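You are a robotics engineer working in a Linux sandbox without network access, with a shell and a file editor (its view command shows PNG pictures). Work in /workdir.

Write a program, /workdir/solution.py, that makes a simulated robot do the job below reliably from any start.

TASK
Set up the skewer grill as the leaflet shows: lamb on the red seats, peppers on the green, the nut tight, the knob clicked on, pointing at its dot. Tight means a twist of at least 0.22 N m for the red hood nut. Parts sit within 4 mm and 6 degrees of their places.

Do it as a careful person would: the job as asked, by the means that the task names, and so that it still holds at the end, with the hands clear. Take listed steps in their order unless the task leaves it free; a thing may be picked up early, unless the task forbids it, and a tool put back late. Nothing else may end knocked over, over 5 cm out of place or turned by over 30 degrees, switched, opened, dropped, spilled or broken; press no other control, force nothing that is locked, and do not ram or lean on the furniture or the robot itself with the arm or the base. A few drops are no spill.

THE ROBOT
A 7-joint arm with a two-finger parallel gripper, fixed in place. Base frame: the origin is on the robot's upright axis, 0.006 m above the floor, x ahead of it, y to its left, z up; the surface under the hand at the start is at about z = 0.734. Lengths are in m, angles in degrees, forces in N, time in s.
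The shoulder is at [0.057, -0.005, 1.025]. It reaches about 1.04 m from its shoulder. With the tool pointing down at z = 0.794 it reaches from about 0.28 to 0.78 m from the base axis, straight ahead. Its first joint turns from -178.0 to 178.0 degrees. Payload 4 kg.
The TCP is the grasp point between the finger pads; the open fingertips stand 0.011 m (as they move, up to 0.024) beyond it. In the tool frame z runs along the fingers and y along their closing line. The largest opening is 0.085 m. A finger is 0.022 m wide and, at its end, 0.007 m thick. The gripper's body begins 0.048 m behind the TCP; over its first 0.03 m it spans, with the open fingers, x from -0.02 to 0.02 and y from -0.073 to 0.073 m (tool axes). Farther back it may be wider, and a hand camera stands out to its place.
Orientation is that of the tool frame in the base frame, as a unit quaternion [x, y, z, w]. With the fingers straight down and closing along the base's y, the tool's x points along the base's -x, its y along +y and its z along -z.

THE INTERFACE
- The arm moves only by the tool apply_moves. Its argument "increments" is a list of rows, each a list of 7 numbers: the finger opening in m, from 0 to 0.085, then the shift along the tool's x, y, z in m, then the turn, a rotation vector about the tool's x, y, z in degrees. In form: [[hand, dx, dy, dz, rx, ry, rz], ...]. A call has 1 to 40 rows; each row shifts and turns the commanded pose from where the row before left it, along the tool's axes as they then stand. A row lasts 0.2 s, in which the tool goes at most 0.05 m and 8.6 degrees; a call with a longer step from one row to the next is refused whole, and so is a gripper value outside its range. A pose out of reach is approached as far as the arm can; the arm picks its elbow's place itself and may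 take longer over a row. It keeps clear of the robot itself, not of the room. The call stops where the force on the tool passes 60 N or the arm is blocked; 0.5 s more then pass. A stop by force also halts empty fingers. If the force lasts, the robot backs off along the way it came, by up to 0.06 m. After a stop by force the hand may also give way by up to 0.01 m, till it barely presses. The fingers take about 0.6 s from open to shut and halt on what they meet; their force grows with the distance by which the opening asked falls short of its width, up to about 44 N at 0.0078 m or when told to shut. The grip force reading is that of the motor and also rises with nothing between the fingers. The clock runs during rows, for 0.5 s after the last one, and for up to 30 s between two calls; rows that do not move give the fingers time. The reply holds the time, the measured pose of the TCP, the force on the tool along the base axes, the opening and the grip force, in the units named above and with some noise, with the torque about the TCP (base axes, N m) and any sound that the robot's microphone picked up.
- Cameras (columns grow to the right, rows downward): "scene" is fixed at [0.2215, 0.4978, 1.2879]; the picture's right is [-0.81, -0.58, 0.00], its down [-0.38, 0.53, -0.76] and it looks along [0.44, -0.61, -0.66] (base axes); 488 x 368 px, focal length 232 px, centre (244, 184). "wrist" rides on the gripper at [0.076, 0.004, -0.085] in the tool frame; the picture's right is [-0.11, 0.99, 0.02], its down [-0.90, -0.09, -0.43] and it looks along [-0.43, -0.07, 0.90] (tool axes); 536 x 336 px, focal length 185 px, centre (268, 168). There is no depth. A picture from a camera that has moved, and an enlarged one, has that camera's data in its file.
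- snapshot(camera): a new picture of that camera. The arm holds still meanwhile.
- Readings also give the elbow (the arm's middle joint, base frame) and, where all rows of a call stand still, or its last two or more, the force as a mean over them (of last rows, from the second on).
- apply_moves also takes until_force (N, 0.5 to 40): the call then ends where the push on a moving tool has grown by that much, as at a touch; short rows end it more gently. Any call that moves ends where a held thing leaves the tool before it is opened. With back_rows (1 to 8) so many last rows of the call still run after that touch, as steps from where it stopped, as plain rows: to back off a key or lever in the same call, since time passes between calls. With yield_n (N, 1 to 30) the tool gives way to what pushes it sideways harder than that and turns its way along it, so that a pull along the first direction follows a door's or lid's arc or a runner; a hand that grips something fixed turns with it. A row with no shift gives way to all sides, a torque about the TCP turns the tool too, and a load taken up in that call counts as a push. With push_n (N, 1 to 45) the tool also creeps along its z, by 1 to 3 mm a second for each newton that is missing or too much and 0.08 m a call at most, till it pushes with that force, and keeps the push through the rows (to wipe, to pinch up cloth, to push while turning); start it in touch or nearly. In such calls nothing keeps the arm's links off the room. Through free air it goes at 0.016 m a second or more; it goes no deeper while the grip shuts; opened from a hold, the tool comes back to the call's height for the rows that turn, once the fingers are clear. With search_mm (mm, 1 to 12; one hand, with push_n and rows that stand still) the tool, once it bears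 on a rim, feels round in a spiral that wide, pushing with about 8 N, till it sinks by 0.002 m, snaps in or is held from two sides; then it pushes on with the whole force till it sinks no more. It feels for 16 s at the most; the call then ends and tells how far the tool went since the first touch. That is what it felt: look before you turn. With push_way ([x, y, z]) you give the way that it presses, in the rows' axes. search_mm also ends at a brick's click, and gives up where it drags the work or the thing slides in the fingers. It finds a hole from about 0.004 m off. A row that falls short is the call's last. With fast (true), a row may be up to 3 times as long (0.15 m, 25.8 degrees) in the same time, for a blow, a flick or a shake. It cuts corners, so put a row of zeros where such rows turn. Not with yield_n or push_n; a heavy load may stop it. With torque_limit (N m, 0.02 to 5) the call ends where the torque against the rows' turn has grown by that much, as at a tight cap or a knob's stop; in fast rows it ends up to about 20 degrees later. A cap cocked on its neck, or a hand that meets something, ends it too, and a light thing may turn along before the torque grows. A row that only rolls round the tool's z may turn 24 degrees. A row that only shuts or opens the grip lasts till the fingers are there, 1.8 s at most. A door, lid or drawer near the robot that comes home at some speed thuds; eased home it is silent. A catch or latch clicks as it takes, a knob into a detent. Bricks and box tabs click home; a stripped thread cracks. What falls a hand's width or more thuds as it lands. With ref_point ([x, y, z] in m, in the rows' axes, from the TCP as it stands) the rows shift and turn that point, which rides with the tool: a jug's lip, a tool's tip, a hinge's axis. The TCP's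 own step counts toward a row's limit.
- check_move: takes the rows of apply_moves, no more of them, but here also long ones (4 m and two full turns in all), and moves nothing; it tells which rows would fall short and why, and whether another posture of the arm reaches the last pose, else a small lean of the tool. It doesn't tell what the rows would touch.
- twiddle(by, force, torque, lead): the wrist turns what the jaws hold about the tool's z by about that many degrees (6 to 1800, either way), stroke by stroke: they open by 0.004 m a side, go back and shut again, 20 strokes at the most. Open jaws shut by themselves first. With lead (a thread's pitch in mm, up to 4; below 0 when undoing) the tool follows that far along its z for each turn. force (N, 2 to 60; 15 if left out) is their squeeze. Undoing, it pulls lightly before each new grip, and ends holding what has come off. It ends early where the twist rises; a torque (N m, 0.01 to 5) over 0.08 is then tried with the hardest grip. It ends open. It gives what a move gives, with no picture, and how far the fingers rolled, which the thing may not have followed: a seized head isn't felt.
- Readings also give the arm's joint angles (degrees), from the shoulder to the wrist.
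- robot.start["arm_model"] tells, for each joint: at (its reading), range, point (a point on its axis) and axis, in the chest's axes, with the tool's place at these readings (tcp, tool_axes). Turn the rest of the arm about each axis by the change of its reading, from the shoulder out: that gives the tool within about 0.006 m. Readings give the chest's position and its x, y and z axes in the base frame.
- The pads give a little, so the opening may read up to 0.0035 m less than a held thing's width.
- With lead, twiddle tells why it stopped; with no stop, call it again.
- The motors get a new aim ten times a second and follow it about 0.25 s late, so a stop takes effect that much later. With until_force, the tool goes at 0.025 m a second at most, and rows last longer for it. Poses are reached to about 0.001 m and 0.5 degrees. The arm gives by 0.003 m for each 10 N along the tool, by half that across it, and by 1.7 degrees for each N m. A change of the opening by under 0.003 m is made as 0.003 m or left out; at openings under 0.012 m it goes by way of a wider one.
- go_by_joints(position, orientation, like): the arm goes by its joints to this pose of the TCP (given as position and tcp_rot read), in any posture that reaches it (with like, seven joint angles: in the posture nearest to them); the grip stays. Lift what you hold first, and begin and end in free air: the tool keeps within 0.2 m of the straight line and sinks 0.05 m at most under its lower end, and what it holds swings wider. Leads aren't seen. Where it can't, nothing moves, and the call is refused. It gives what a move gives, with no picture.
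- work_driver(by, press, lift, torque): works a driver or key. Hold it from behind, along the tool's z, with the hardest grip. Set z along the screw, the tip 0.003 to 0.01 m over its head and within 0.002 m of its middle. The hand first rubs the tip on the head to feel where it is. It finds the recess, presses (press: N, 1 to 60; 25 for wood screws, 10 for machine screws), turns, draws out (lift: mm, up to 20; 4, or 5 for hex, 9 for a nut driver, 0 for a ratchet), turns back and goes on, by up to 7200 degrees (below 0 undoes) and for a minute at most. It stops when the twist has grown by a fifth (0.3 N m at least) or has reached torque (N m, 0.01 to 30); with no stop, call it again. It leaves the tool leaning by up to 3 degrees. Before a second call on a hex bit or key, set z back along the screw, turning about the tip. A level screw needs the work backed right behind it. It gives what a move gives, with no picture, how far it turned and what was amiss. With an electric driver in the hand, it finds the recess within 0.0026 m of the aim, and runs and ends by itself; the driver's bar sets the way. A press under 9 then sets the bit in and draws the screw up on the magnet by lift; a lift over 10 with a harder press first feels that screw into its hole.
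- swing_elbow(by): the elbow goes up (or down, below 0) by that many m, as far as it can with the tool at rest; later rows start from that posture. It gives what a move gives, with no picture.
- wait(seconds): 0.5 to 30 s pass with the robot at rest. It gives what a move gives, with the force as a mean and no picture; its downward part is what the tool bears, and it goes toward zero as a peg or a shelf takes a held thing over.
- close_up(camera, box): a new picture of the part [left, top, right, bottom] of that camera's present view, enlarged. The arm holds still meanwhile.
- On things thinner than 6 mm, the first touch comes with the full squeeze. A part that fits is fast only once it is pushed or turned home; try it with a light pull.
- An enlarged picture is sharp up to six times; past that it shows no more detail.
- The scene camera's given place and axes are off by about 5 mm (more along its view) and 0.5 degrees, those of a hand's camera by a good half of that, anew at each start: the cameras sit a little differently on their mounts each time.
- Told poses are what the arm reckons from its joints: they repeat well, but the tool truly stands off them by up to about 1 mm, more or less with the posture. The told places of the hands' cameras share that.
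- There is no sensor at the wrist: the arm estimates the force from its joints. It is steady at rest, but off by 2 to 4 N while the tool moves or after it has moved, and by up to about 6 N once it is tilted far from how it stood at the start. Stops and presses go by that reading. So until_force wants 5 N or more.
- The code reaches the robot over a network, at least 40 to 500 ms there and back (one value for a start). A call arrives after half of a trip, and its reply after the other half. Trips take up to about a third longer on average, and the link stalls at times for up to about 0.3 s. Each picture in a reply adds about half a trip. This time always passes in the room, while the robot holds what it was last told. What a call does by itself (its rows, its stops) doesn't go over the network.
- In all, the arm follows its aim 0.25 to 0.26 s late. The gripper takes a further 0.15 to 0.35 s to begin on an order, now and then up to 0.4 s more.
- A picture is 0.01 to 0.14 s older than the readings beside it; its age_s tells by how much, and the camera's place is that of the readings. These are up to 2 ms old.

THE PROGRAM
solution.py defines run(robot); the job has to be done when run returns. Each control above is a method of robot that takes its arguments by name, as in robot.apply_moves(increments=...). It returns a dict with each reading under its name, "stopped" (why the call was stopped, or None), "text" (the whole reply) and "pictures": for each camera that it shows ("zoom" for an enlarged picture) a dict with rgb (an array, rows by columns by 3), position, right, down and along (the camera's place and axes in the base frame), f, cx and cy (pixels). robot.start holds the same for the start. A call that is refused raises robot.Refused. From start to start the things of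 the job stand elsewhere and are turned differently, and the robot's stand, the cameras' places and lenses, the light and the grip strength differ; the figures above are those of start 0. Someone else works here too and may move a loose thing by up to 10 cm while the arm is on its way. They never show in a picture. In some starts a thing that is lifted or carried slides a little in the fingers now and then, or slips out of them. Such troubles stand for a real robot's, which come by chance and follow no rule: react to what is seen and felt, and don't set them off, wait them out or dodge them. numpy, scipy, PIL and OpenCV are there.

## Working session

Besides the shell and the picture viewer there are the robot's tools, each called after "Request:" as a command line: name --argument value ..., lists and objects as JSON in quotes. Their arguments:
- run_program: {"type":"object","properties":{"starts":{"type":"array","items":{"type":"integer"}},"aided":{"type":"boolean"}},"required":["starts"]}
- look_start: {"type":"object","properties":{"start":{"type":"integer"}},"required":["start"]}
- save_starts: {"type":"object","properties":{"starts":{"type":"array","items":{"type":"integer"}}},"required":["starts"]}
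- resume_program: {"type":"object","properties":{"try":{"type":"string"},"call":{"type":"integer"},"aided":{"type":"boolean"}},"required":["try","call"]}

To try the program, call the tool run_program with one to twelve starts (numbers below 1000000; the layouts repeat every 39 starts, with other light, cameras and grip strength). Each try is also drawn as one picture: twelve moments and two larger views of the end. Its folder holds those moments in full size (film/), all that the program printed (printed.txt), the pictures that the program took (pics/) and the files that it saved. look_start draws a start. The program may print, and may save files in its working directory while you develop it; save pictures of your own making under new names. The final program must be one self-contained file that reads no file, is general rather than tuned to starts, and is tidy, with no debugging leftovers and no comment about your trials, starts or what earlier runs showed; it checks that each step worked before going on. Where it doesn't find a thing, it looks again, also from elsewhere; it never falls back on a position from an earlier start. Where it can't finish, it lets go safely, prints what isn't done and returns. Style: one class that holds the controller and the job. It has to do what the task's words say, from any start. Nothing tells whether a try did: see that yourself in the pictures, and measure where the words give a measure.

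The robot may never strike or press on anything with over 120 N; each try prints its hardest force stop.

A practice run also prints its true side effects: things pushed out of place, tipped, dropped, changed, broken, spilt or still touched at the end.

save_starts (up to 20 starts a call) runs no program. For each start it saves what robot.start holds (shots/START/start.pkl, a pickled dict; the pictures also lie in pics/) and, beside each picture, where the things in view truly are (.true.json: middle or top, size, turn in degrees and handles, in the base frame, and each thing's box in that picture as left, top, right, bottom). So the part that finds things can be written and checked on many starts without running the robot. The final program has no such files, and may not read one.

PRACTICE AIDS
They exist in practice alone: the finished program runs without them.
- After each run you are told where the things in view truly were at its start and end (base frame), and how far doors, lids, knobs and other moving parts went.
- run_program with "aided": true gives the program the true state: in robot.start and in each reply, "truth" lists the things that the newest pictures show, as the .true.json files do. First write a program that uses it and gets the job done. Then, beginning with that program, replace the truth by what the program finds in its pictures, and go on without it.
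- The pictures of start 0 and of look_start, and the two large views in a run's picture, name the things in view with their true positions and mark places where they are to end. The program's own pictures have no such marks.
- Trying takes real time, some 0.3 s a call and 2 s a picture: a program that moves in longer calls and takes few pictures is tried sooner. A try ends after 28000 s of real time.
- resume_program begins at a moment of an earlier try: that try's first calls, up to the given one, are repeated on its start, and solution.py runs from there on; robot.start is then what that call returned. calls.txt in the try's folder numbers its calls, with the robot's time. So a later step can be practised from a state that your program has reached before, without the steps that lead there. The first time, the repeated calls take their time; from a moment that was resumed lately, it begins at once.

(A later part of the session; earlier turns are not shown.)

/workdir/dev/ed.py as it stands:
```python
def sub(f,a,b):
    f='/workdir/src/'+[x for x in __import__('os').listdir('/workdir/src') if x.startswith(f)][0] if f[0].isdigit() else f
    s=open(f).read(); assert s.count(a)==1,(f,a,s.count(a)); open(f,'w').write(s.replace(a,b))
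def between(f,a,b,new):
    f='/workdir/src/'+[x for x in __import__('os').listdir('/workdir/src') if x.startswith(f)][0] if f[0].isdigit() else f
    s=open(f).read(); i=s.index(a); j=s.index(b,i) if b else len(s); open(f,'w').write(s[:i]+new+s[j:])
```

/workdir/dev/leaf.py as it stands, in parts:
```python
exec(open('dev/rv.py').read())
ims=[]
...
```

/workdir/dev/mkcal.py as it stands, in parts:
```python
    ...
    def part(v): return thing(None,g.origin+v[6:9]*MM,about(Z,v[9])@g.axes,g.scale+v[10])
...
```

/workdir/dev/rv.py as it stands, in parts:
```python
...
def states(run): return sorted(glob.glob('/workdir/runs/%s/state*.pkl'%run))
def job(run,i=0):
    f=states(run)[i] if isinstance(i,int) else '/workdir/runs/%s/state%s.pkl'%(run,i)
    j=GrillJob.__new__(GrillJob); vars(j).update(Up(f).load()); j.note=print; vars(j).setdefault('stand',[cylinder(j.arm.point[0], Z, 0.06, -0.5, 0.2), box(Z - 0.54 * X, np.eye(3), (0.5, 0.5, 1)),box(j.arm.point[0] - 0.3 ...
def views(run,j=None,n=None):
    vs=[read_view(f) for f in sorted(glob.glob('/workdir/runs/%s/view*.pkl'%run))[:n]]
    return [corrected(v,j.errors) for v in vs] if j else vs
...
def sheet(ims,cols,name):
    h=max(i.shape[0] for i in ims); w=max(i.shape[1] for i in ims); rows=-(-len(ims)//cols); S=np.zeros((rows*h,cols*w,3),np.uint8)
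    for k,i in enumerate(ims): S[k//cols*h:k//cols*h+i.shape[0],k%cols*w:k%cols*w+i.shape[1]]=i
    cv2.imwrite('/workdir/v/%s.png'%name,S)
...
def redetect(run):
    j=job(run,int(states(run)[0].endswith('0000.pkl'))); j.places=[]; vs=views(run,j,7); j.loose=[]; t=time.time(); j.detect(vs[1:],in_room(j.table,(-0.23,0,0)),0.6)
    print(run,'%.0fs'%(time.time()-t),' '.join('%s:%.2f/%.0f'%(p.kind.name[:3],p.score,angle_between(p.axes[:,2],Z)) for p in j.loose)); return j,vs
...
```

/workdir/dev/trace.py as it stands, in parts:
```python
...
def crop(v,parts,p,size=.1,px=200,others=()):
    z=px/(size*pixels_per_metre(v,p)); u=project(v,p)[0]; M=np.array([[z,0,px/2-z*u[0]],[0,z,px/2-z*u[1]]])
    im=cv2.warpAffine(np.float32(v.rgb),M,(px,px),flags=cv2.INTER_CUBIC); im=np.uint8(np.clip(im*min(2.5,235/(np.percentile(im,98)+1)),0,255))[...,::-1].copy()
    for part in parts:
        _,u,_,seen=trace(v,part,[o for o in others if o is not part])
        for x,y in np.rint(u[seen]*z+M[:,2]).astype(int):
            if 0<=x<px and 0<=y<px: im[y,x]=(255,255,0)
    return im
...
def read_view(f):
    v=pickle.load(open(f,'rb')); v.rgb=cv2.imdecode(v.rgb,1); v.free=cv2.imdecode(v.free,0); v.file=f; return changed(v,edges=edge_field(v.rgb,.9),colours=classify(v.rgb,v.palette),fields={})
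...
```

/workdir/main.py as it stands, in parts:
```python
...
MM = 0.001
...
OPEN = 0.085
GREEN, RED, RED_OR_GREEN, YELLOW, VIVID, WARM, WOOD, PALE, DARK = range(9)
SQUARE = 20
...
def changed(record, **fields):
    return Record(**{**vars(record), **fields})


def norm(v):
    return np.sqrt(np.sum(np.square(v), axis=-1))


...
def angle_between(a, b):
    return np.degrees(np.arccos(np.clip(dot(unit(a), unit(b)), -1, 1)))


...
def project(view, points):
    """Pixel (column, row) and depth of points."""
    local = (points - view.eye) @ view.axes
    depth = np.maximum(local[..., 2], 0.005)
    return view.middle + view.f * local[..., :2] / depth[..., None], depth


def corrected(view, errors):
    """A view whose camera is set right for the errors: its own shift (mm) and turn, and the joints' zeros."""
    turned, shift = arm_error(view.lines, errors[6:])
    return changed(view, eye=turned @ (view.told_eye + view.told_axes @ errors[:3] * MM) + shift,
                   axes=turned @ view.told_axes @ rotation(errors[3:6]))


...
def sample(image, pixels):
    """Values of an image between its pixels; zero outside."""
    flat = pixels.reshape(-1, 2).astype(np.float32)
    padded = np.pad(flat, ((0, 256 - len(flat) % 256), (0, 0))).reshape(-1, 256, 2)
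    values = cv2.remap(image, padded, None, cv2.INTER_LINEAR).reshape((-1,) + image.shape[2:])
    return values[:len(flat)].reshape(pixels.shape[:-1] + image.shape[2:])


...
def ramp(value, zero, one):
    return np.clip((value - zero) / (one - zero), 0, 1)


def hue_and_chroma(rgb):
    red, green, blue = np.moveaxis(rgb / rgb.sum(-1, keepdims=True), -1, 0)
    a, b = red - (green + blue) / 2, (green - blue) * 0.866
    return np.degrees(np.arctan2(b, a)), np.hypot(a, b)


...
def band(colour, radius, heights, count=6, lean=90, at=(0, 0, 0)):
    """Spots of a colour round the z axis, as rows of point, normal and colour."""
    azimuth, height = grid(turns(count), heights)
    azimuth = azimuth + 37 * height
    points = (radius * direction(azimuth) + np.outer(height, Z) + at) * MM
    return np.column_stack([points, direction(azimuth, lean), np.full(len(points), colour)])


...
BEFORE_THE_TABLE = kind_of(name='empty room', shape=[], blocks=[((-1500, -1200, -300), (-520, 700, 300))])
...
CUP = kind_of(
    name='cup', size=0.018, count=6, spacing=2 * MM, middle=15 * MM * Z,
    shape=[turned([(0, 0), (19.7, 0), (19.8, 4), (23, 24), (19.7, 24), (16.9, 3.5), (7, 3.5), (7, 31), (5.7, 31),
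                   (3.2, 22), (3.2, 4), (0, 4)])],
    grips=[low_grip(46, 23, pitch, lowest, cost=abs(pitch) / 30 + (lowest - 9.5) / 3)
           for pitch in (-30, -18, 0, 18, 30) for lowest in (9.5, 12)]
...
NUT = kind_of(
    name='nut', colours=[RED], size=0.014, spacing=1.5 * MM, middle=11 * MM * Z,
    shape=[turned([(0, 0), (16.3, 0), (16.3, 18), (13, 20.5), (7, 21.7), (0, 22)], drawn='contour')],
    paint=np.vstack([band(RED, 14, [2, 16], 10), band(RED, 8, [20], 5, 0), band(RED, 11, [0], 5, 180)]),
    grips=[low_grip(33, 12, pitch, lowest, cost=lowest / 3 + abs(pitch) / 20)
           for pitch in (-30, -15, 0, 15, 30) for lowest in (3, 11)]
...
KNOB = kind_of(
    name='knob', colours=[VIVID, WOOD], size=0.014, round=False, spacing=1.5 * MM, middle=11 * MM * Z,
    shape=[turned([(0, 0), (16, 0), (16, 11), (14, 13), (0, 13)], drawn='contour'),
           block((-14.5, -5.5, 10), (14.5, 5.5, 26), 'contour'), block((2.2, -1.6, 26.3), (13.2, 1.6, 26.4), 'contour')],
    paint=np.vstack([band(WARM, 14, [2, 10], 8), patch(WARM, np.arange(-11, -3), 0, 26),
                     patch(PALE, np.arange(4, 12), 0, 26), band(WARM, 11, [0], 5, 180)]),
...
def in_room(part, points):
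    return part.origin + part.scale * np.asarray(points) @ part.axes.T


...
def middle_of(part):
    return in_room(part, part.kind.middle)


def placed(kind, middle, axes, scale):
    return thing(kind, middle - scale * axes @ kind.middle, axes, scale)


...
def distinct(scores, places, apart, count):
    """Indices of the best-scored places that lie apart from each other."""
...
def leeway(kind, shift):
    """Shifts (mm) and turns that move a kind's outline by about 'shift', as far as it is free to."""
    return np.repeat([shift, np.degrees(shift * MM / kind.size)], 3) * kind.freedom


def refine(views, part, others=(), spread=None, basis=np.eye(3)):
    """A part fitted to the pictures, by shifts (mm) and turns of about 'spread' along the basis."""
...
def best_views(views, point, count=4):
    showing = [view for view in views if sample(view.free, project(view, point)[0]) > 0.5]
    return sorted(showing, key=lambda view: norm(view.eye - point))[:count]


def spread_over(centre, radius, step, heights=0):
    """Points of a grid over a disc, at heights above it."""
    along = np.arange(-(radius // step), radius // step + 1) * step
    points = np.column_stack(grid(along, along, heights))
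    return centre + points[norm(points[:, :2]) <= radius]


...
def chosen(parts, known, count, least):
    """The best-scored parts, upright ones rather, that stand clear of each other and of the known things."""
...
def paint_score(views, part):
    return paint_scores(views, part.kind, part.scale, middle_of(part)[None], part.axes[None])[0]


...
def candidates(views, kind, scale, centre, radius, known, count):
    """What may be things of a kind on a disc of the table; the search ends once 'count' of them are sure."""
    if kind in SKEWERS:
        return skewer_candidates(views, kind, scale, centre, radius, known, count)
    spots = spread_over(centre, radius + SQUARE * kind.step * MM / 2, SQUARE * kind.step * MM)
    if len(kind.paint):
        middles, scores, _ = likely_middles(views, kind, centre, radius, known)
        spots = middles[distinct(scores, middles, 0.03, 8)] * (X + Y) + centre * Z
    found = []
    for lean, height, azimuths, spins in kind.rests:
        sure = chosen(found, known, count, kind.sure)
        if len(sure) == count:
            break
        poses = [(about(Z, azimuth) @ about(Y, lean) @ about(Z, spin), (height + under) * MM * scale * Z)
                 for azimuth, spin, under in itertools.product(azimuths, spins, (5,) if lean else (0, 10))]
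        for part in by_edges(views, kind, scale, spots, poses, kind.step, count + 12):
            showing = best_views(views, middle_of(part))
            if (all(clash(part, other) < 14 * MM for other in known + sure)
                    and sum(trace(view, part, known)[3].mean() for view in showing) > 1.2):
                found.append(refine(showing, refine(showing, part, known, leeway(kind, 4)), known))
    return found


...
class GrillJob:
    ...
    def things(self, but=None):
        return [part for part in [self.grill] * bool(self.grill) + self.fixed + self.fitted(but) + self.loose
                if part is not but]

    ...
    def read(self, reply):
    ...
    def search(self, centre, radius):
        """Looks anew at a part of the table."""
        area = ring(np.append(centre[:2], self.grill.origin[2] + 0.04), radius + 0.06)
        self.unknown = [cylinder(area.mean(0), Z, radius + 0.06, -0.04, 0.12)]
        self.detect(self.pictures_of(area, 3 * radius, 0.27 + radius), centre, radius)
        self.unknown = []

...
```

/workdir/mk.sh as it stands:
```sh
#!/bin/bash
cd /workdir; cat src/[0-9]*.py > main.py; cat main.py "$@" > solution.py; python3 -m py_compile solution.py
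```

Request:
run_program --starts '[62,65,66,68,47,56]'

```text
start 62: the program ran to its end; ended at 1566 s after 1001 calls; force stops 0; side effects: none; picture: runs/030_start62/film.png
truly, at the start (base frame, m): skewer grill middle [0.5, 0.276, 0.867], turned -62.0 degrees; drip cup middle [0.27, 0.615, 0.763], turned -82.0 degrees; drip cup middle [0.352, 0.488, 0.772], turned -106.0 degrees; drip cup middle [0.322, 0.416, 0.763], turned 157.0 degrees; drip cup middle [0.397, 0.573, 0.772], turned -65.0 degrees; drip cup middle [0.446, 0.504, 0.772], turned 64.0 degrees; drip cup middle [0.488, 0.45, 0.772], turned -54.0 degrees; lamb skewer middle [0.676, 0.134, 0.837], turned -83.0 degrees; pepper skewer middle [0.695, -0.008, 0.837], turned -90.0 degrees; lamb skewer middle [0.703, -0.054, 0.837], turned -83.0 degrees; pepper skewer middle [0.684, 0.087, 0.837], turned -83.0 degrees; lamb skewer middle [0.689, 0.04, 0.837], turned -83.0 degrees; pepper skewer middle [0.774, -0.045, 0.764], turned 14.0 degrees; heater guard middle [0.581, 0.632, 0.815], turned -128.0 degrees; grill hood middle [0.522, -0.08, 0.773], turned 117.0 degrees; red hood nut middle [0.463, 0.562, 0.768], turned 50.0 degrees
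truly, at the end (base frame, m): skewer grill middle [0.501, 0.276, 0.867], turned -62.0 degrees; drip cup middle [0.489, 0.232, 0.805], turned -88.0 degrees; drip cup middle [0.557, 0.23, 0.805], turned 42.0 degrees; drip cup middle [0.592, 0.287, 0.805], turned 122.0 degrees; drip cup middle [0.458, 0.292, 0.805], turned 99.0 degrees; drip cup middle [0.494, 0.348, 0.805], turned 33.0 degrees; drip cup middle [0.562, 0.346, 0.805], turned -65.0 degrees; lamb skewer middle [0.563, 0.351, 0.873], turned -64.0 degrees; pepper skewer middle [0.492, 0.351, 0.873], turned 148.0 degrees; lamb skewer middle [0.558, 0.234, 0.873], turned -28.0 degrees; pepper skewer middle [0.589, 0.29, 0.873], turned 89.0 degrees; lamb skewer middle [0.459, 0.296, 0.873], turned -36.0 degrees; pepper skewer middle [0.487, 0.227, 0.873], turned 50.0 degrees; heater guard middle [0.526, 0.288, 0.858], turned 169.0 degrees; grill hood middle [0.525, 0.289, 0.962], turned 130.0 degrees; red hood nut middle [0.525, 0.289, 0.99], turned 135.0 degrees
Mishap: the pepper skewer slipped out of the fingers.
The grill is set up.

start 65: the program ran to its end; ended at 1809 s after 975 calls; force stops 0; side effects: none; picture: runs/030_start65/film.png
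truly, at the start (base frame, m): skewer grill middle [0.579, 0.192, 0.844], turned -85.0 degrees; drip cup middle [0.43, 0.528, 0.751], turned 121.0 degrees; drip cup middle [0.435, 0.357, 0.76], turned -106.0 degrees; drip cup middle [0.449, 0.303, 0.76], turned -17.0 degrees; drip cup middle [0.484, 0.481, 0.76], turned -18.0 degrees; drip cup middle [0.535, 0.388, 0.76], turned -113.0 degrees; drip cup middle [0.56, 0.333, 0.76], turned 30.0 degrees; lamb skewer middle [0.705, -0.147, 0.817], turned -92.0 degrees; pepper skewer middle [0.708, -0.019, 0.817], turned -111.0 degrees; lamb skewer middle [0.651, -0.087, 0.76], turned -17.0 degrees; pepper skewer middle [0.75, -0.195, 0.752], turned -17.0 degrees; lamb skewer middle [0.705, -0.104, 0.817], turned -92.0 degrees; pepper skewer middle [0.597, -0.291, 0.751], turned 58.0 degrees; heater guard middle [0.711, 0.438, 0.798], turned -82.0 degrees; grill hood middle [0.437, -0.131, 0.76], turned 175.0 degrees; red hood nut middle [0.677, 0.368, 0.756], turned 0.0 degrees
truly, at the end (base frame, m): skewer grill middle [0.579, 0.193, 0.844], turned -85.0 degrees; drip cup middle [0.659, 0.171, 0.789], turned 71.0 degrees; drip cup middle [0.609, 0.136, 0.789], turned -39.0 degrees; drip cup middle [0.549, 0.221, 0.789], turned 117.0 degrees; drip cup middle [0.554, 0.161, 0.789], turned -73.0 degrees; drip cup middle [0.653, 0.231, 0.789], turned 157.0 degrees; lamb skewer middle [0.606, 0.133, 0.849], turned -46.0 degrees; pepper skewer middle [0.663, 0.169, 0.849], turned -95.0 degrees; lamb skewer middle [0.651, 0.234, 0.849], turned 25.0 degrees; pepper skewer middle [0.549, 0.159, 0.849], turned 88.0 degrees; lamb skewer middle [0.547, 0.218, 0.849], turned -65.0 degrees; heater guard middle [0.604, 0.196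, 0.836], turned -69.0 degrees; grill hood middle [0.604, 0.196, 0.929], turned -105.0 degrees; red hood nut middle [0.604, 0.195, 0.954], turned 17.0 degrees; orange timer knob middle [0.483, 0.184, 0.778], turned -86.0 degrees; skewer board middle [0.583, -0.123, 0.754], turned -92.0 degrees
Mishap: the cup was not gripped.
The grill is set up.

start 66: the program ran to its end; ended at 1808 s after 1028 calls; force stops 0; side effects: none; picture: runs/030_start66/film.png
truly, at the start (base frame, m): skewer grill middle [0.543, 0.136, 0.851], turned -118.0 degrees; drip cup middle [0.494, 0.505, 0.759], turned -72.0 degrees; drip cup middle [0.488, 0.393, 0.759], turned -50.0 degrees; drip cup middle [0.474, 0.294, 0.759], turned 24.0 degrees; drip cup middle [0.622, 0.458, 0.759], turned 24.0 degrees; drip cup middle [0.551, 0.373, 0.759], turned -178.0 degrees; drip cup middle [0.599, 0.273, 0.759], turned 95.0 degrees; lamb skewer middle [0.702, -0.1, 0.75], turned 8.0 degrees; pepper skewer middle [0.552, -0.207, 0.762], turned 148.0 degrees; lamb skewer middle [0.624, -0.112, 0.821], turned -126.0 degrees; pepper skewer middle [0.66, -0.248, 0.751], turned 15.0 degrees; lamb skewer middle [0.613, -0.156, 0.821], turned -103.0 degrees; pepper skewer middle [0.721, -0.338, 0.751], turned -57.0 degrees; heater guard middle [0.821, 0.391, 0.801], turned 73.0 degrees; grill hood middle [0.358, -0.18, 0.76], turned 142.0 degrees; red hood nut middle [0.673, 0.365, 0.755], turned 23.0 degrees
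truly, at the end (base frame, m): skewer grill middle [0.543, 0.136, 0.851], turned -118.0 degrees; drip cup middle [0.536, 0.066, 0.791], turned 77.0 degrees; drip cup middle [0.532, 0.178, 0.791], turned 74.0 degrees; drip cup middle [0.598, 0.18, 0.791], turned -3.0 degrees; drip cup middle [0.502, 0.122, 0.791], turned 5.0 degrees; drip cup middle [0.601, 0.068, 0.791], turned 174.0 degrees; drip cup middle [0.632, 0.126, 0.791], turned 81.0 degrees; lamb skewer middle [0.535, 0.062, 0.856], turned 135.0 degrees; pepper skewer middle [0.599, 0.185, 0.856], turned -95.0 degrees; lamb skewer middle [0.532, 0.177, 0.856], turned 92.0 degrees; pepper skewer middle [0.6, 0.063, 0.856], turned 53.0 degrees; lamb skewer middle [0.636, 0.13, 0.856], turned -70.0 degrees; pepper skewer middle [0.5, 0.126, 0.856], turned -14.0 degrees; heater guard middle [0.567, 0.125, 0.842], turned 108.0 degrees; grill hood middle [0.566, 0.124, 0.943], turned -124.0 degrees; red hood nut middle [0.567, 0.123, 0.97], turned -116.0 degrees
Mishap: the pepper skewer slipped out of the fingers.
Mishap: the hood slipped out of the fingers.
Mishap: the knob cannot be fitted as it is held.
The grill is set up.

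start 68: the program ran to its end; ended at 1751 s after 1111 calls; force stops 0; side effects: none; picture: runs/030_start68/film.png
truly, at the start (base frame, m): skewer grill middle [0.501, 0.148, 0.854], turned -72.0 degrees; drip cup middle [0.512, 0.328, 0.765], turned 8.0 degrees; drip cup middle [0.399, 0.382, 0.765], turned -51.0 degrees; drip cup middle [0.394, 0.299, 0.765], turned 99.0 degrees; drip cup middle [0.47, 0.48, 0.765], turned -172.0 degrees; drip cup middle [0.453, 0.357, 0.765], turned -119.0 degrees; drip cup middle [0.367, 0.469, 0.765], turned 149.0 degrees; lamb skewer middle [0.64, 0.014, 0.825], turned -105.0 degrees; pepper skewer middle [0.721, -0.115, 0.757], turned 162.0 degrees; lamb skewer middle [0.696, -0.042, 0.759], turned 175.0 degrees; pepper skewer middle [0.662, -0.165, 0.825], turned -83.0 degrees; lamb skewer middle [0.652, -0.077, 0.825], turned -116.0 degrees; pepper skewer middle [0.741, -0.153, 0.757], turned -39.0 degrees; heater guard middle [0.629, 0.558, 0.805], turned -84.0 degrees; grill hood middle [0.508, -0.122, 0.765], turned -163.0 degrees; red hood nut middle [0.602, 0.351, 0.761], turned 95.0 degrees
truly, at the end (base frame, m): skewer grill middle [0.501, 0.148, 0.854], turned -72.0 degrees; drip cup middle [0.463, 0.17, 0.795], turned 174.0 degrees; drip cup middle [0.546, 0.095, 0.795], turned -117.0 degrees; drip cup middle [0.507, 0.216, 0.795], turned 172.0 degrees; drip cup middle [0.569, 0.202, 0.795], turned -149.0 degrees; drip cup middle [0.482, 0.109, 0.795], turned 112.0 degrees; drip cup middle [0.588, 0.143, 0.795], turned 119.0 degrees; lamb skewer middle [0.549, 0.093, 0.859], turned -75.0 degrees; pepper skewer middle [0.483, 0.104, 0.858], turned 144.0 degrees; lamb skewer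 middle [0.465, 0.173, 0.859], turned -173.0 degrees; pepper skewer middle [0.591, 0.14, 0.859], turned -57.0 degrees; lamb skewer middle [0.57, 0.207, 0.858], turned -106.0 degrees; heater guard middle [0.526, 0.156, 0.845], turned -139.0 degrees; grill hood middle [0.525, 0.155, 0.943], turned -161.0 degrees; red hood nut middle [0.526, 0.156, 0.969], turned 57.0 degrees; orange timer knob middle [0.405, 0.117, 0.783], turned -73.0 degrees
Mishap: the cup was not gripped.
Mishap: the pepper skewer slipped out of the fingers.
Mishap: the knob slipped out of the fingers.
The grill is set up.

start 47: the program ran to its end; ended at 1010 s after 710 calls; force stops 0; side effects: grill nut is still touched; picture: runs/030_start47/film.png
truly, at the start (base frame, m): skewer grill middle [0.467, 0.058, 0.865], turned -86.0 degrees; drip cup middle [0.468, 0.434, 0.775], turned 164.0 degrees; drip cup middle [0.427, 0.316, 0.775], turned 27.0 degrees; drip cup middle [0.427, 0.252, 0.775], turned 121.0 degrees; drip cup middle [0.584, 0.412, 0.775], turned -108.0 degrees; drip cup middle [0.502, 0.317, 0.775], turned 33.0 degrees; drip cup middle [0.553, 0.21, 0.775], turned -45.0 degrees; lamb skewer middle [0.657, -0.12, 0.764], turned -60.0 degrees; pepper skewer middle [0.51, -0.263, 0.835], turned -108.0 degrees; lamb skewer middle [0.443, -0.177, 0.774], turned 20.0 degrees; pepper skewer middle [0.495, -0.31, 0.835], turned -141.0 degrees; lamb skewer middle [0.569, -0.254, 0.764], turned -29.0 degrees; pepper skewer middle [0.487, -0.356, 0.835], turned -121.0 degrees; heater guard middle [0.722, 0.333, 0.815], turned -72.0 degrees; grill hood middle [0.328, -0.301, 0.774], turned 28.0 degrees; red hood nut middle [0.609, 0.3, 0.77], turned -120.0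 degrees
truly, at the end (base frame, m): skewer grill middle [0.467, 0.058, 0.865], turned -86.0 degrees; drip cup middle [0.436, 0.088, 0.805], turned -70.0 degrees; drip cup middle [0.547, 0.096, 0.805], turned 149.0 degrees; drip cup middle [0.44, 0.023, 0.805], turned 18.0 degrees; drip cup middle [0.489, 0.124, 0.805], turned 98.0 degrees; lamb skewer middle [0.434, 0.091, 0.87], turned -76.0 degrees; pepper skewer middle [0.441, 0.026, 0.87], turned -65.0 degrees; lamb skewer middle [0.546, 0.1, 0.869], turned -20.0 degrees; pepper skewer middle [0.486, 0.126, 0.87], turned 85.0 degrees; heater guard middle [0.493, 0.06, 0.855], turned -55.0 degrees; grill hood middle [0.493, 0.06, 0.955], turned 108.0 degrees; red hood nut middle [0.493, 0.058, 1.095], turned -175.0 degrees; orange timer knob middle [0.666, 0.175, 0.767], turned 110.0 degrees; skewer grill leaflet middle [0.827, -0.002, 0.881], turned -92.0 degrees; white cutting board middle [0.536, 0.308, 0.753], turned -102.0 degrees
Mishap: the hood is not where it was.
Mishap: the nut is not between the fingers.
Mishap: the arm has no free way.
Mishap: the arm has no free way.
Mishap: the arm has no free way.
Mishap: the arm has no free way.
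Mishap: the arm has no free way.
Mishap: the arm has no free way.
Mishap: the arm has no free way.
Mishap: the arm has no free way.
Mishap: the arm has no free way.
Mishap: the arm has no free way.
Not done: nut, knob

start 56: the program ran to its end; ended at 1928 s after 1268 calls; force stops 1, the hardest at 60 N; side effects: none; picture: runs/030_start56/film.png
truly, at the start (base frame, m): skewer grill middle [0.378, 0.204, 0.86], turned -65.0 degrees; drip cup middle [0.274, 0.54, 0.769], turned 107.0 degrees; drip cup middle [0.283, 0.457, 0.769], turned 163.0 degrees; drip cup middle [0.253, 0.365, 0.764], turned -83.0 degrees; drip cup middle [0.358, 0.553, 0.769], turned -170.0 degrees; drip cup middle [0.345, 0.487, 0.769], turned 15.0 degrees; drip cup middle [0.407, 0.398, 0.769], turned -29.0 degrees; lamb skewer middle [0.598, -0.048, 0.83], turned -111.0 degrees; pepper skewer middle [0.585, -0.096, 0.83], turned -93.0 degrees; lamb skewer middle [0.643, 0.034, 0.759], turned 16.0 degrees; pepper skewer middle [0.569, 0.087, 0.83], turned -44.0 degrees; lamb skewer middle [0.589, 0.0, 0.83], turned -79.0 degrees; pepper skewer middle [0.671, -0.187, 0.759], turned 120.0 degrees; heater guard middle [0.551, 0.608, 0.81], turned 164.0 degrees; grill hood middle [0.364, -0.11, 0.768], turned -81.0 degrees; red hood nut middle [0.545, 0.453, 0.765], turned -178.0 degrees
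truly, at the end (base frame, m): skewer grill middle [0.378, 0.205, 0.86], turned -65.0 degrees; drip cup middle [0.467, 0.21, 0.8], turned 110.0 degrees; drip cup middle [0.365, 0.164, 0.8], turned 134.0 degrees; drip cup middle [0.374, 0.277, 0.8], turned -71.0 degrees; drip cup middle [0.338, 0.222, 0.8], turned 128.0 degrees; drip cup middle [0.44, 0.269, 0.8], turned 8.0 degrees; lamb skewer middle [0.425, 0.155, 0.865], turned 96.0 degrees; pepper skewer middle [0.373, 0.28, 0.865], turned 128.0 degrees; lamb skewer middle [0.335, 0.226, 0.865], turned 16.0 degrees; pepper skewer middle [0.467, 0.215, 0.865], turned -39.0 degrees; lamb skewer middle [0.439, 0.274, 0.865], turned -49.0 degrees; heater guard middle [0.401, 0.216, 0.851], turned -171.0 degrees; grill hood middle [0.402, 0.216, 0.951], turned -39.0 degrees; red hood nut middle [0.541, 0.45, 0.765], turned -179.0 degrees; orange timer knob middle [0.454, 0.231, 0.964], turned -9.0 degrees
Mishap: the cup slipped out of the fingers.
Mishap: the hood slipped out of the fingers.
Mishap: the nut is not where it was.
Mishap: the nut was not gripped.
Mishap: the nut does not seem to sit in its place.
Mishap: the nut did not go home.
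Mishap: the nut is not between the fingers.
Mishap: the nut was not gripped.
Not done: nut, knob
```

```bash
cd /workdir; ./lg -a 660 715 030_start47 | cut -c1-160 | uniq | head -24; ./tx 030_start47 698 708 | cut -c1-250; ./lg 030_start56 | cut -c1-160 | tail -42; grep -h -E "pointer| top " runs/030*/log.txt | cut -c1-120
```

```text
== 030_start47 1449/1010 refused 0
#664 height -0.22
#671 sits hood 0.74 [-0.779 -0.247 0.279] 0.15
#671 PLAN nut [0.609 0.299 0.759] -8.58 [0. 0. 0.226] [-0. 0. -1.]
#678 pregrasp 0.79 0.81 [-0.095 0.158 -0.222]
#685 hold 0.78 [-0.662 -0.076 0.79] [0.574 -0.459 0.001]
#690 hold 0.74 [-0.43 0.06 0.462] [0.363 -0.499 -0.004]
#691 grill 0.64 327 [-1.1 -0.3 0.]
call 695 apply_moves {'stopped': 'touch'} F [-0.1, -0.6, -0.2]
#695 height 1.63
#699 sits nut 0.82 [-2.1 -2.3 0.1] 3.22
#702 sits nut 0.79 [-1.9 -2.3 -0.1] 2.78
#706 MISHAP the nut is not between the fingers
#706 MISHAP the arm has no free way
#707 END ['nut', 'knob'] cpu 203 mem 725
698 wait {'seconds': 0.5} time_s: 986.6 position: [0.4935, 0.0593, 1.0621] force: [-0.7, 0.1, -0.5] torque: [0.04, -0.01, -0.15] gap: 0.044 force: 0.2 
700 go_by_joints {'position': [0.4936772563428415, 0.05903283625997428, 1.070334045258891]} time_s: 988.0 position: [0.4939, 0.0593, 1.0702] force: [0.1, -0.6, -1.3] torque: [0.08, 0.15, -0.11] gap: 0.044 force: 0.0 
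701 mv {(1, [0.0455, 0.0, 0.0, 0.0, 0.0, 0.0, 0.0])} time_s: 988.8 position: [0.4939, 0.0593, 1.0702] force: [0.0, -0.6, -1.3] torque: [0.08, 0.13, -0.13] gap: 0.044 force: 0.2 
703 mv {(11, [0.0455, 0.0, 0.0, 0.0048, 0.0, 0.0, 0.0]), 'until_force': 6} time_s: 991.9 position: [0.4941, 0.0589, 1.0174] force: [0.5, 0.0, -1.0] torque: [0.03, 0.29, 0.1] gap: 0.044 force: 0.0 
704 mv {(7, [0.0455, -0.0, 0.0, 0.0017, 0.0, 0.0, 0.0]), 'until_force': 6} time_s: 993.9 position: [0.4937, 0.0591, 1.0049] force: [-0.5, 0.2, 0.0] torque: [0.01, 0.02, 0.11] gap: 0.044 force: 0.1 
705 mv {(6, [0.0455, 0.0, 0.0, 0.0, -0.0, 0.0, -7.5])} time_s: 995.6 position: [0.4936, 0.0592, 1.0053] force: [0.1, 1.0, -1.5] torque: [-0.02, 0.06, -0.01] gap: 0.044 force: 0.0 
706 mv {(1, [0.0, 0.0, 0.0, 0.0, 0.0, 0.0, 0.0])} time_s: 997.4 position: [0.4938, 0.0592, 1.0049] force: [0.0, 0.6, -1.3] torque: [0.01, 0.02, -0.03] gap: 0.0376 force: 48.7 
707 mv {(5, [0.0, -0.0, -0.0, -0.0199, 0.0, 0.0, 0.0]), 'until_force': 12} time_s: 1009.5 position: [0.4936, 0.0593, 1.1053] force: [-0.5, -0.3, -1.8] torque: [0.05, 0.06, -0.16] gap: 0.0376 force: 48.7 
#128 MISHAP the cup slipped out of the fingers
  ok: +c cup@177 cup@203 cup@229 cup@256
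#274 hold 0.74 [-1.6 1.7 0.2] [-3.8 -0.8 1.2]
call 279 {'row 4: the force on the tool passed its limit at 60 N (the readings are from after the stop)'} F [-2.9, -1.8, 4.4]
  ok: cup@283 gua@310 pep@342 lam@379 pep@414 lam@455
#482 grill 0.48 1019 [0.1 2.2 0.]
  ok: pep@495 lam@533
#575 sits lamb 0.45 [-0.9 -0. 2.1] 4.97
  ok: hoo@600
call 617 go_by_joints {'stopped': 'the held thing left the tool', 'heard': 'thud'} F [-2.7, -2.6, 4.4]
#617 MISHAP the hood slipped out of the fingers
  ok: +h hoo@665
#695 height 19.86
call 696 {'row 6: sank', 'went': [0.0007, 0.0013, -0.0005]} F [-3.1, -1.5, 2.0]
#697 searched -0.62
  ok: nut@704
#711 pregrasp 0.57 0.19 [-0.547 -0.061 0.884]
#711 MISHAP the nut is not where it was
#735 inspect 0.53 [0.6 1.7 -0.] -0.01
  ok: +n nut@760
#772 MISHAP the nut was not gripped
  ok: +n nut@821
#846 MISHAP the nut does not seem to sit in its place
#870 sits nut 0.35 [-2.5 1.3 1.] 1.25
  ok: +n nut@894
#908 hold 0.63 [0.7 -0.5 -3.3] [0.5 -7.1 0.]
#913 height 5.96
...
#925 searched 6.53
#933 height 7.48
call 934 {'went': [0.0, 0.0012, -0.0003]} F [-3.8, 0.7, 12.5]
#935 searched 7.1
#936 MISHAP the nut did not go home
  ok: +n nut@1016
#1034 hold 0.44 [-0.445 -0.334 0.87] [0.5 -1.3 -0.]
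#1043 sits nut 0.36 [-1.5 2.1 -0.5] 2.01
#1047 sits nut 0.37 [-1.6 1.9 -2.] 2.34
#1075 MISHAP the nut is not between the fingers
#1183 found nut [0.447 0.234 0.962] 0.42 7
  ok: +n nut@1231
#1241 MISHAP the nut was not gripped
#1267 END ['nut', 'knob'] cpu 342 mem 715
2207/1443 #921 pointer 0.64 [-0.36  -0.989  0.12 ] -0.23
2223/1466 #927 top [-0.1  1.   0.5] 3.59 [-0.375  0.    -0.927]
2297/1529 #972 pointer 0.66 [-0.615 -0.449 -0.997] -0.33
2100/1645 #899 pointer 0.8 [0.096 0.052 0.594] 0.85
2116/1669 #905 top [0.323 0.688 0.612] 3.76 [-0.53   0.    -0.848]
2207/1761 #952 pointer 0.82 [ 0.246  0.301 -0.902] 0.78
2212/1669 #955 pointer 0.79 [-0.658  0.912  0.582] -0.59
2231/1696 #960 top [0.317 0.331 0.232] 3.44 [-0.375  0.    -0.927]
2311/1771 #1007 pointer 0.76 [-0.393  0.518 -0.557] -0.35
2175/1617 #1034 pointer 0.76 [-0.386  0.669  0.298] 1.13
2190/1639 #1039 top [-0.481 -0.038  0.976] 4.86 [-0.53   0.    -0.848]
2270/1710 #1087 pointer 0.67 [-0.352  0.27  -0.635] 1.27
```

```bash
cd /workdir && ./lg -a 85 90 030_start56 | cut -c1-260 | head -3; grep -E "found (nut|knob)|PLAN nut" runs/030_start56/log.txt | cut -c1-90; cat > /tmp/a.py <<'E'
exec(open('dev/rv.py').read())
run='030_start56'
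ims=[]
for s in (1,'0760'):
  j=job(run,s)
  for p in j.loose:
    if p.kind in (NUT,KNOB):
        print(s,p.kind.name,middle_of(p),round(p.score,2),round(paint_score(p.views,p),2))
        ims+=[crop(v,[p],middle_of(p),.1,200) for v in p.views[:3]]
        v=p.views[0]; ims.append(crop(changed(v,rgb=v.colours[...,[RED,VIVID,WOOD]]),[],middle_of(p),.1,200))
sheet(ims,8,'a'); print(j.palette)
E
python /tmp/a.py; sed -n '/^def palette_of/,/^def [a-b]/p' src/20_pictures.py | head -70; grep -n "^def " src/20_pictures.py
```

```text
== 030_start56 2538/1928 refused 0
#89 gri:0.74/0 lea:0.59/31 boa:0.48/0 lam:0.75/92 lam:0.66/2 lam:0.66/2 pep:0.80/91 pep:0.69/2 pep:0.66/4 hoo:0.66/0 gua:0.68/1 nut:0.67/12 kno:0.57/176 cup:0.66/1 cup:0.58/20 cup:0.57/1 cup:0.57/0 cup:0.57/1 c
#89 PLAN cup [0.407 0.398 0.752] -8.74 [-0.055 -0.032 0.04] [-0.309 0. -0.951]
1603/1074 #704 PLAN nut [0.526 0.422 0.752] -7.23 [0.    0.    0.226] [-0.  0. -1.]
1665/1146 #760 found nut [0.522 0.42  0.765] 0.58 3
1666/1146 #760 PLAN nut [0.521 0.42  0.754] -4.8 [0.    0.    0.226] [-0.  0. -1.]
1738/1232 #821 found nut [0.521 0.42  0.765] 0.56 5
1738/1232 #821 PLAN nut [0.52  0.42  0.753] 1.14 [0.    0.    0.226] [-0.5    0.    -0.866
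1834/1334 #894 found nut [0.397 0.221 0.984] 0.58 30
1835/1334 #894 PLAN nut [0.401 0.217 0.975] -6.58 [0.    0.    0.226] [-0.  0. -1.]
2051/1479 #967 found nut [0.408 0.4   0.765] 0.59 1
2101/1550 #1016 PLAN nut [0.408 0.399 0.753] -5.77 [0.    0.    0.226] [-0.  0. -1.]
2417/1790 #1183 found nut [0.447 0.234 0.962] 0.42 7
2489/1864 #1231 found nut [0.446 0.235 0.965] 0.6 50
2490/1864 #1231 PLAN nut [0.455 0.234 0.958] -2.25 [0.    0.    0.224] [-0.5    0.    -0.8
1 nut [0.524 0.423 0.763] 0.67 0.91
1 knob [0.544 0.453 0.759] 0.57 0.9
0760 knob [0.54  0.451 0.76 ] 0.58 0.91
0760 nut [0.522 0.42  0.765] 0.58 0.91
namespace(white=array([0.98 , 0.994, 1.023], dtype=float32), wood_hue=24.311731338500977, wood_chroma=0.11852983385324478)
def palette_of(view, table_points):
    """The colour cast, taken from the grey table, and the colour of the wooden board."""
    pixels = project(view, table_points)[0]
    rgb = sample(cv2.blur(np.float32(view.rgb), (3, 3)), pixels)[sample(view.free, pixels) > 0.9] + 3
    rgb = rgb[rgb.max(1) <= max(250, np.percentile(rgb.max(1), 50))]
    white = np.median(rgb / rgb.mean(1, keepdims=True), 0)
    hue, chroma = hue_and_chroma(rgb / white)
    wooden = (chroma > 0.1) & (hue > 0) & (hue < 55)
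    return Record(white=white, wood_hue=float(np.median(np.append(hue[wooden], 28))),
                  wood_chroma=float(np.median(np.append(chroma[wooden], 0.18))))


def classify(rgb, palette):
    """How well each pixel fits each of the colours GREEN to DARK, from 0 to 255."""
    rgb = (cv2.GaussianBlur(np.float32(rgb), (0, 0), 0.8) + 3) / palette.white
    hue, chroma = hue_and_chroma(rgb)
    light = rgb.mean(-1) / np.percentile(rgb.mean(-1), 70)
    tinted, from_wood = ramp(chroma, 0.05, 0.12), hue - palette.wood_hue
    vivid = ramp(chroma - palette.wood_chroma, 0.03, 0.11) * ramp(np.abs(hue - 15), 55, 45)
    green = tinted * ramp(np.abs(hue - 120), 55, 40)
    red = np.maximum(tinted * ramp(from_wood, -6, -13) * ramp(hue, -55, -40), vivid * ramp(hue, 32, 24))
    fits = [green, red, np.maximum(green, red), vivid * ramp(hue, 25, 33), vivid,
            ramp(chroma, 0.08, 0.22) * ramp(np.abs(hue - 20), 45, 30),
            tinted * (1 - vivid) * ramp(np.abs(from_wood), 13, 7),
            ramp(chroma, 0.2, 0.06) * ramp(light, 0.2, 0.4), ramp(light, 0.8, 0.3)]
    return np.dstack([cv2.GaussianBlur(np.uint8(255 * fit), (0, 0), 0.8) for fit in fits])

4:def project(view, points):
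11:def corrected(view, errors):
18:def view_of(picture, lines):
24:def cropped(view, points):
32:def outside_balls(view, centres, radii):
43:def joined(tiles, axis):
52:def sample(image, pixels):
60:def edge_field(rgb, blur):
68:def soft_edges(view, blur, pixels):
81:def ramp(value, zero, one):
85:def hue_and_chroma(rgb):
91:def palette_of(view, table_points):
103:def classify(rgb, palette):
```

View /workdir/v/a.png

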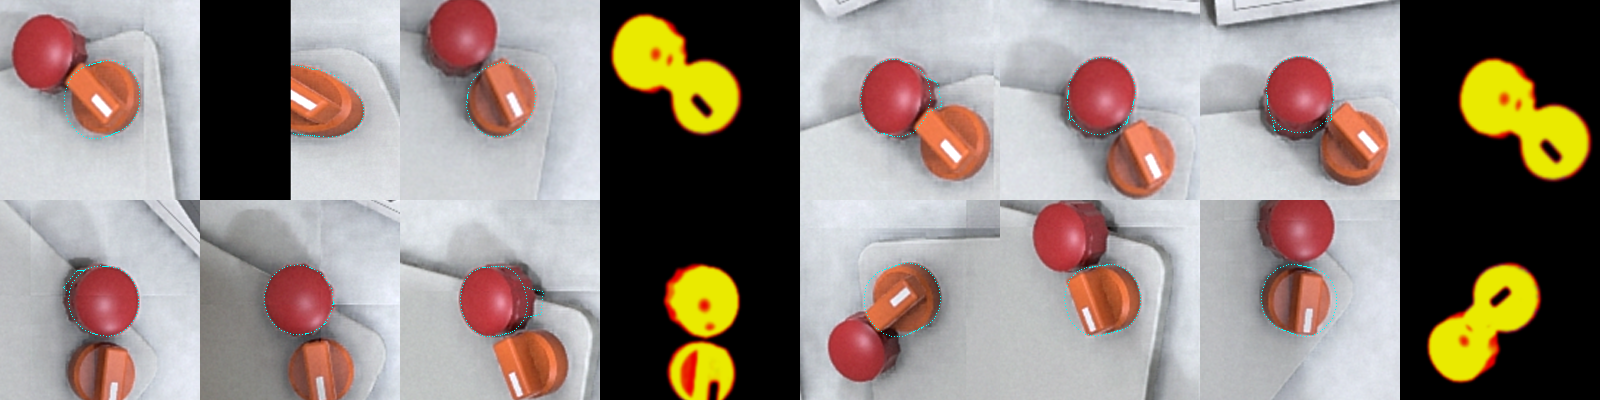

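```bash
cd /workdir && cat > /tmp/a.py <<'E'
exec(open('dev/rv.py').read())
import os
def hue_of(p,pal):
    px=np.vstack([sample(np.float32(v.rgb),project(v,middle_of(p)+spread_over(np.zeros(3),.009,.002))[0]) for v in p.views])
    h,c=hue_and_chroma((px+3)/pal.white); return np.median(h[c>np.median(c)]),np.median(c)
for run in sorted(os.listdir('runs')):
    if run[:3]<'020' or len(states(run))<2: continue
    try: j=job(run,1)
    except Exception as e: continue
    P={p.kind.name:p for p in j.loose}
    if 'nut' in P and 'knob' in P:
        n,k=P['nut'],P['knob']
        x=refine(k.views,refine(k.views,placed(NUT,middle_of(k),k.axes,k.scale),(),leeway(NUT,4))).score
        print(run[:3],run[9:],'nut %.0f/%.2f knob %.0f/%.2f'%(*hue_of(n,j.palette),*hue_of(k,j.palette)),'wood %.0f'%j.palette.wood_hue,'sc %.2f %.2f nut-on-knob %.2f'%(n.score,k.score,x))
E
python /tmp/a.py; python - <<'E'
import glob,re,numpy as np
for f in sorted(glob.glob('/workdir/runs/0[23]*/texts.txt'))[-22:]:
    T=open(f).read().split('\n# '); g=[float(re.search(r'finger_gap: (\S+)',a)[1]) for a,b in zip(T,T[1:]) if 'torque_limit' in b]
    if g: print(f[14:-10],len(g),np.round(np.array([g[0],min(g),max(g)])*1000,1),end='; ')
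E
```

```text
020 1 nut -3/0.31 knob 27/0.31 wood 31 sc 0.78 0.76 nut-on-knob 0.63
020 11 nut 9/0.49 knob 21/0.38 wood 22 sc 0.85 0.79 nut-on-knob 0.60
021 17 nut 7/0.31 knob 30/0.36 wood 27 sc 0.61 0.62 nut-on-knob 0.58
021 20 nut 9/0.47 knob 30/0.38 wood 31 sc 0.83 0.73 nut-on-knob 0.58
021 35 nut -2/0.32 knob 25/0.33 wood 32 sc 0.74 0.72 nut-on-knob 0.50
021 8 nut 8/0.37 knob 27/0.33 wood 34 sc 0.82 0.67 nut-on-knob 0.42
021 9 nut 2/0.40 knob 17/0.23 wood 22 sc 0.82 0.68 nut-on-knob 0.66
022 40 nut 3/0.39 knob 21/0.35 wood 24 sc 0.79 0.75 nut-on-knob 0.63
022 50 nut 2/0.34 knob 26/0.27 wood 30 sc 0.78 0.73 nut-on-knob 0.56
022 59 nut 0/0.32 knob 24/0.29 wood 33 sc 0.82 0.71 nut-on-knob 0.58
022 63 nut 2/0.38 knob 21/0.39 wood 30 sc 0.79 0.72 nut-on-knob 0.58
022 67 nut -6/0.34 knob 23/0.34 wood 22 sc 0.82 0.66 nut-on-knob 0.55
022 76 nut 9/0.40 knob 26/0.28 wood 25 sc 0.77 0.69 nut-on-knob 0.59
024 12 nut -7/0.36 knob 21/0.36 wood 33 sc 0.76 0.70 nut-on-knob 0.59
024 22 nut -3/0.35 knob 18/0.37 wood 27 sc 0.81 0.74 nut-on-knob 0.59
024 31 nut 11/0.39 knob 30/0.40 wood 28 sc 0.76 0.62 nut-on-knob 0.55
024 33 nut -7/0.38 knob 31/0.35 wood 26 sc 0.80 0.75 nut-on-knob 0.64
024 64 nut 8/0.43 knob 31/0.30 wood 32 sc 0.77 0.75 nut-on-knob 0.68
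024 77 nut -3/0.32 knob 22/0.26 wood 33 sc 0.75 0.58 nut-on-knob 0.49
027 116 nut 4/0.36 knob 23/0.38 wood 24 sc 0.85 0.70 nut-on-knob 0.58
027 42 nut 10/0.37 knob 31/0.33 wood 29 sc 0.80 0.70 nut-on-knob 0.59
027 45 nut 2/0.37 knob 27/0.36 wood 30 sc 0.73 0.63 nut-on-knob 0.55
027 5 nut -6/0.36 knob 27/0.36 wood 21 sc 0.82 0.77 nut-on-knob 0.62
027 60 nut 12/0.44 knob 26/0.32 wood 30 sc 0.80 0.71 nut-on-knob 0.59
027 61 nut -7/0.32 knob 27/0.33 wood 34 sc 0.77 0.74 nut-on-knob 0.59
028 155 nut 7/0.42 knob 24/0.34 wood 33 sc 0.75 0.63 nut-on-knob 0.49
028 41 nut -7/0.29 knob 22/0.28 wood 21 sc 0.84 0.77 nut-on-knob 0.63
028 43 nut -3/0.31 knob 26/0.32 wood 23 sc 0.78 0.71 nut-on-knob 0.60
028 46 nut -7/0.33 knob 32/0.34 wood 34 sc 0.76 0.63 nut-on-knob 0.58
028 49 nut 8/0.33 knob 30/0.31 wood 31 sc 0.79 0.74 nut-on-knob 0.70
028 52 nut 0/0.30 knob 31/0.31 wood 23 sc 0.75 0.71 nut-on-knob 0.61
029 53 nut 4/0.31 knob 30/0.31 wood 29 sc 0.79 0.74 nut-on-knob 0.66
029 54 nut 6/0.34 knob 23/0.25 wood 31 sc 0.77 0.69 nut-on-knob 0.60
029 55 nut 10/0.35 knob 28/0.29 wood 27 sc 0.77 0.66 nut-on-knob 0.59
029 57 nut -3/0.35 knob 22/0.33 wood 27 sc 0.86 0.75 nut-on-knob 0.54
029 58 nut -8/0.29 knob 17/0.34 wood 31 sc 0.81 0.76 nut-on-knob 0.58
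029 62 nut -3/0.31 knob 29/0.41 wood 29 sc 0.67 0.52 nut-on-knob 0.40
030 47 nut 4/0.34 knob 30/0.39 wood 23 sc 0.78 0.65 nut-on-knob 0.43
030 56 nut 15/0.27 knob -2/0.32 wood 24 sc 0.67 0.57 nut-on-knob 0.66
030 62 nut -3/0.32 knob 30/0.41 wood 29 sc 0.64 0.56 nut-on-knob 0.43
030 65 nut 9/0.38 knob 29/0.27 wood 32 sc 0.84 0.76 nut-on-knob 0.58
030 66 nut 8/0.37 knob 28/0.35 wood 29 sc 0.80 0.74 nut-on-knob 0.57
030 68 nut -9/0.29 knob 23/0.32 wood 27 sc 0.73 0.68 nut-on-knob 0.56
027_start45 25 [34.1 34.1 34.8]; 027_start5 24 [31.3 31.3 31.6]; 027_start60 23 [32.1 31.5 32.1]; 027_start61 31 [30.8 30.8 31.9]; 028_start155 30 [32.4 32.4 32.4]; 028_start41 26 [32.  31.7 32. ]; 028_start43 27 [32.3 32.3 32.3]; 028_start46 28 [31.2 30.8 31.2]; 028_start49 30 [31.3 30.4 31.6]; 028_start52 24 [33.5 33.5 34.5]; 029_start53 31 [32.8 32.8 33.2]; 029_start54 24 [34.  33.7 34. ]; 029_start55 26 [32.9 32.9 34. ]; 029_start57 21 [33.2 32.8 33.2]; 029_start58 30 [34.1 34.1 34.1]; 030_start56 6 [33.3 32.9 34. ]; 030_start62 24 [36.1 35.2 36.1]; 030_start65 25 [32.5 32.  32.5]; 030_start66 27 [34.  34.  34.3]; 030_start68 30 [34. 34. 34.]; 
```

```bash
cd /workdir && grep -n "WARM" src/* | cut -c1-60; cat > /tmp/e.py <<'E'
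exec(open('dev/ed.py').read())
import re,glob
sub('00','VIVID, WARM, WOOD, PALE, DARK = range(9)','VIVID, CRIMSON, ORANGE, WOOD, PALE, DARK = range(10)')
sub('20','''            ramp(chroma, 0.08, 0.22) * ramp(np.abs(hue - 20), 45, 30),
''','''            red * ramp(hue, 22, 13), ramp(chroma, 0.08, 0.22) * ramp(hue, 5, 14) * ramp(hue, 65, 50),
''')
f=glob.glob('src/35*')[0]; s=open(f).read().replace('WARM','ORANGE'); open(f,'w').write(s)
sub('35','band(RED, 14, [2, 16], 10), band(RED, 8, [20], 5, 0), band(RED, 11, [0], 5, 180)','band(CRIMSON, 14, [2, 16], 10), band(CRIMSON, 8, [20], 5, 0), band(CRIMSON, 11, [0], 5, 180)')
sub('35',"name='nut', colours=[RED]","name='nut', colours=[CRIMSON]")
sub('45','middles[distinct(scores, middles, 0.03, 8)]','middles[distinct(scores, middles, 0.018, 14)]')
sub('45','''                found.append(refine(showing, refine(showing, part, known, leeway(kind, 4)), known))
''','''                part = refine(showing, refine(showing, part, known, leeway(kind, 4)), known)
                tint = ramp(paint_score(showing, part), 0, 0.75) if len(kind.paint) else 1
                found.append(changed(part, score=part.score * tint))
''')
E
python /tmp/e.py && ./mk.sh && cat > dev/nk.py <<'E'
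exec(open('dev/rv.py').read())
import os
runs=[r for r in sorted(os.listdir('runs')) if r[:3]>='021' and len(states(r))>2 and states(r)[0].endswith('0000.pkl')][::-1]
for run in runs[int(sys.argv[1])::2]:
    j=job(run,1); fs=sorted(glob.glob('runs/%s/view*.pkl'%run)); vs=[corrected(read_view(f),j.errors) for f in fs[2:8]+fs[12:16]]
    old={p.kind.name:p for p in j.loose}; j.loose=[p for p in j.loose if p.kind not in (NUT,KNOB,CUP)]; out=run
    for kind in NUT,KNOB:
        known=j.things()+[changed(j.table,kind=BEFORE_THE_TABLE)]; t=time.time()
        c=np.append(in_room(j.table,-.23*X)[:2],j.grill.origin[2])
        ps=chosen(candidates(vs,kind,j.grill.scale,c,.64,known,1),known,2,0)
        p=ps[0]; j.loose.append(p)
        out+=' | %.2f/%.0f p%.2f d%.0f next %.2f'%(p.score,angle_between(p.axes[:,2],Z),paint_score(best_views(vs,middle_of(p)),p),norm(middle_of(p)-middle_of(old[kind.name]))/MM,ps[1].score if ps[1:] else 0)
    print(out,flush=True)
E
(python dev/nk.py 0 > /tmp/o0 2>&1 &) ; timeout 560 python dev/nk.py 1 > /tmp/o1 2>&1; sleep 10; cat /tmp/o0 /tmp/o1 | sed 's/_start/ /'
```

```text
src/00_head.py:21:GREEN, RED, RED_OR_GREEN, YELLOW, VIVID, W
src/35_parts.py:151:    paint=np.vstack([band(WARM, 14, [2, 
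src/35_parts.py:152:                     patch(PALE, np.aran
030 68 | 0.73/2 p0.94 d0 next 0.00 | 0.68/2 p0.92 d0 next 0.09
030 65 | 0.84/3 p0.94 d0 next 0.01 | 0.76/2 p0.80 d0 next 0.11
030 56 | 0.67/13 p0.75 d0 next 0.66 | 0.18/83 p0.49 d6 next 0.12
029 62 | 0.66/4 p0.90 d0 next 0.01 | 0.52/21 p0.89 d0 next 0.13
029 57 | 0.86/2 p0.75 d0 next 0.15 | 0.75/1 p0.85 d0 next 0.27
029 54 | 0.77/3 p0.94 d0 next 0.00 | 0.69/2 p0.92 d0 next 0.06
028 52 | 0.78/3 p0.93 d1 next 0.00 | 0.71/1 p0.93 d0 next 0.18
028 46 | 0.76/5 p0.93 d0 next 0.00 | 0.63/3 p0.90 d0 next 0.15
028 41 | 0.84/3 p0.93 d0 next 0.00 | 0.77/0 p0.92 d0 next 0.11
027 61 | 0.79/4 p0.93 d0 next 0.00 | 0.74/1 p0.93 d0 next 0.08
027 5 | 0.82/2 p0.94 d0 next 0.00 | 0.77/2 p0.92 d0 next 0.10
027 42 | 0.80/3 p0.94 d0 next 0.00 | 0.70/1 p0.93 d0 next 0.09
030 66 | 0.81/0 p0.94 d0 next 0.00 | 0.74/1 p0.93 d0 next 0.10
030 62 | 0.68/5 p0.92 d1 next 0.00 | 0.56/20 p0.89 d0 next 0.11
030 47 | 0.79/3 p0.93 d0 next 0.01 | 0.65/23 p0.93 d0 next 0.09
029 58 | 0.81/3 p0.92 d0 next 0.42 | 0.76/2 p0.90 d0 next 0.09
029 55 | 0.77/3 p0.94 d0 next 0.00 | 0.66/2 p0.93 d0 next 0.13
029 53 | 0.79/3 p0.93 d0 next 0.00 | 0.74/2 p0.93 d0 next 0.14
028 49 | 0.79/3 p0.93 d0 next 0.01 | 0.74/2 p0.92 d0 next 0.10
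028 43 | 0.78/2 p0.76 d0 next 0.00 | 0.71/2 p0.94 d0 next 0.12
028 155 | 0.75/2 p0.93 d0 next 0.02 | 0.63/2 p0.91 d0 next 0.11
027 60 | 0.80/4 p0.93 d0 next 0.00 | 0.71/3 p0.93 d0 next 0.07
027 45 | 0.74/4 p0.94 d0 next 0.00 | 0.63/2 p0.94 d0 next 0.12
027 116 | 0.85/1 p0.93 d0 next 0.01 | 0.70/1 p0.91 d0 next 0.12
024 64 | 0.77/30 p0.93 d0 next 0.00 | 0.75/2 p0.91 d0 next 0.15
024 31 | 0.76/5 p0.90 d1 next 0.00 | 0.62/1 p0.91 d0 next 0.18
024 12 | 0.76/3 p0.93 d0 next 0.01 | 0.70/1 p0.94 d0 next 0.19
```

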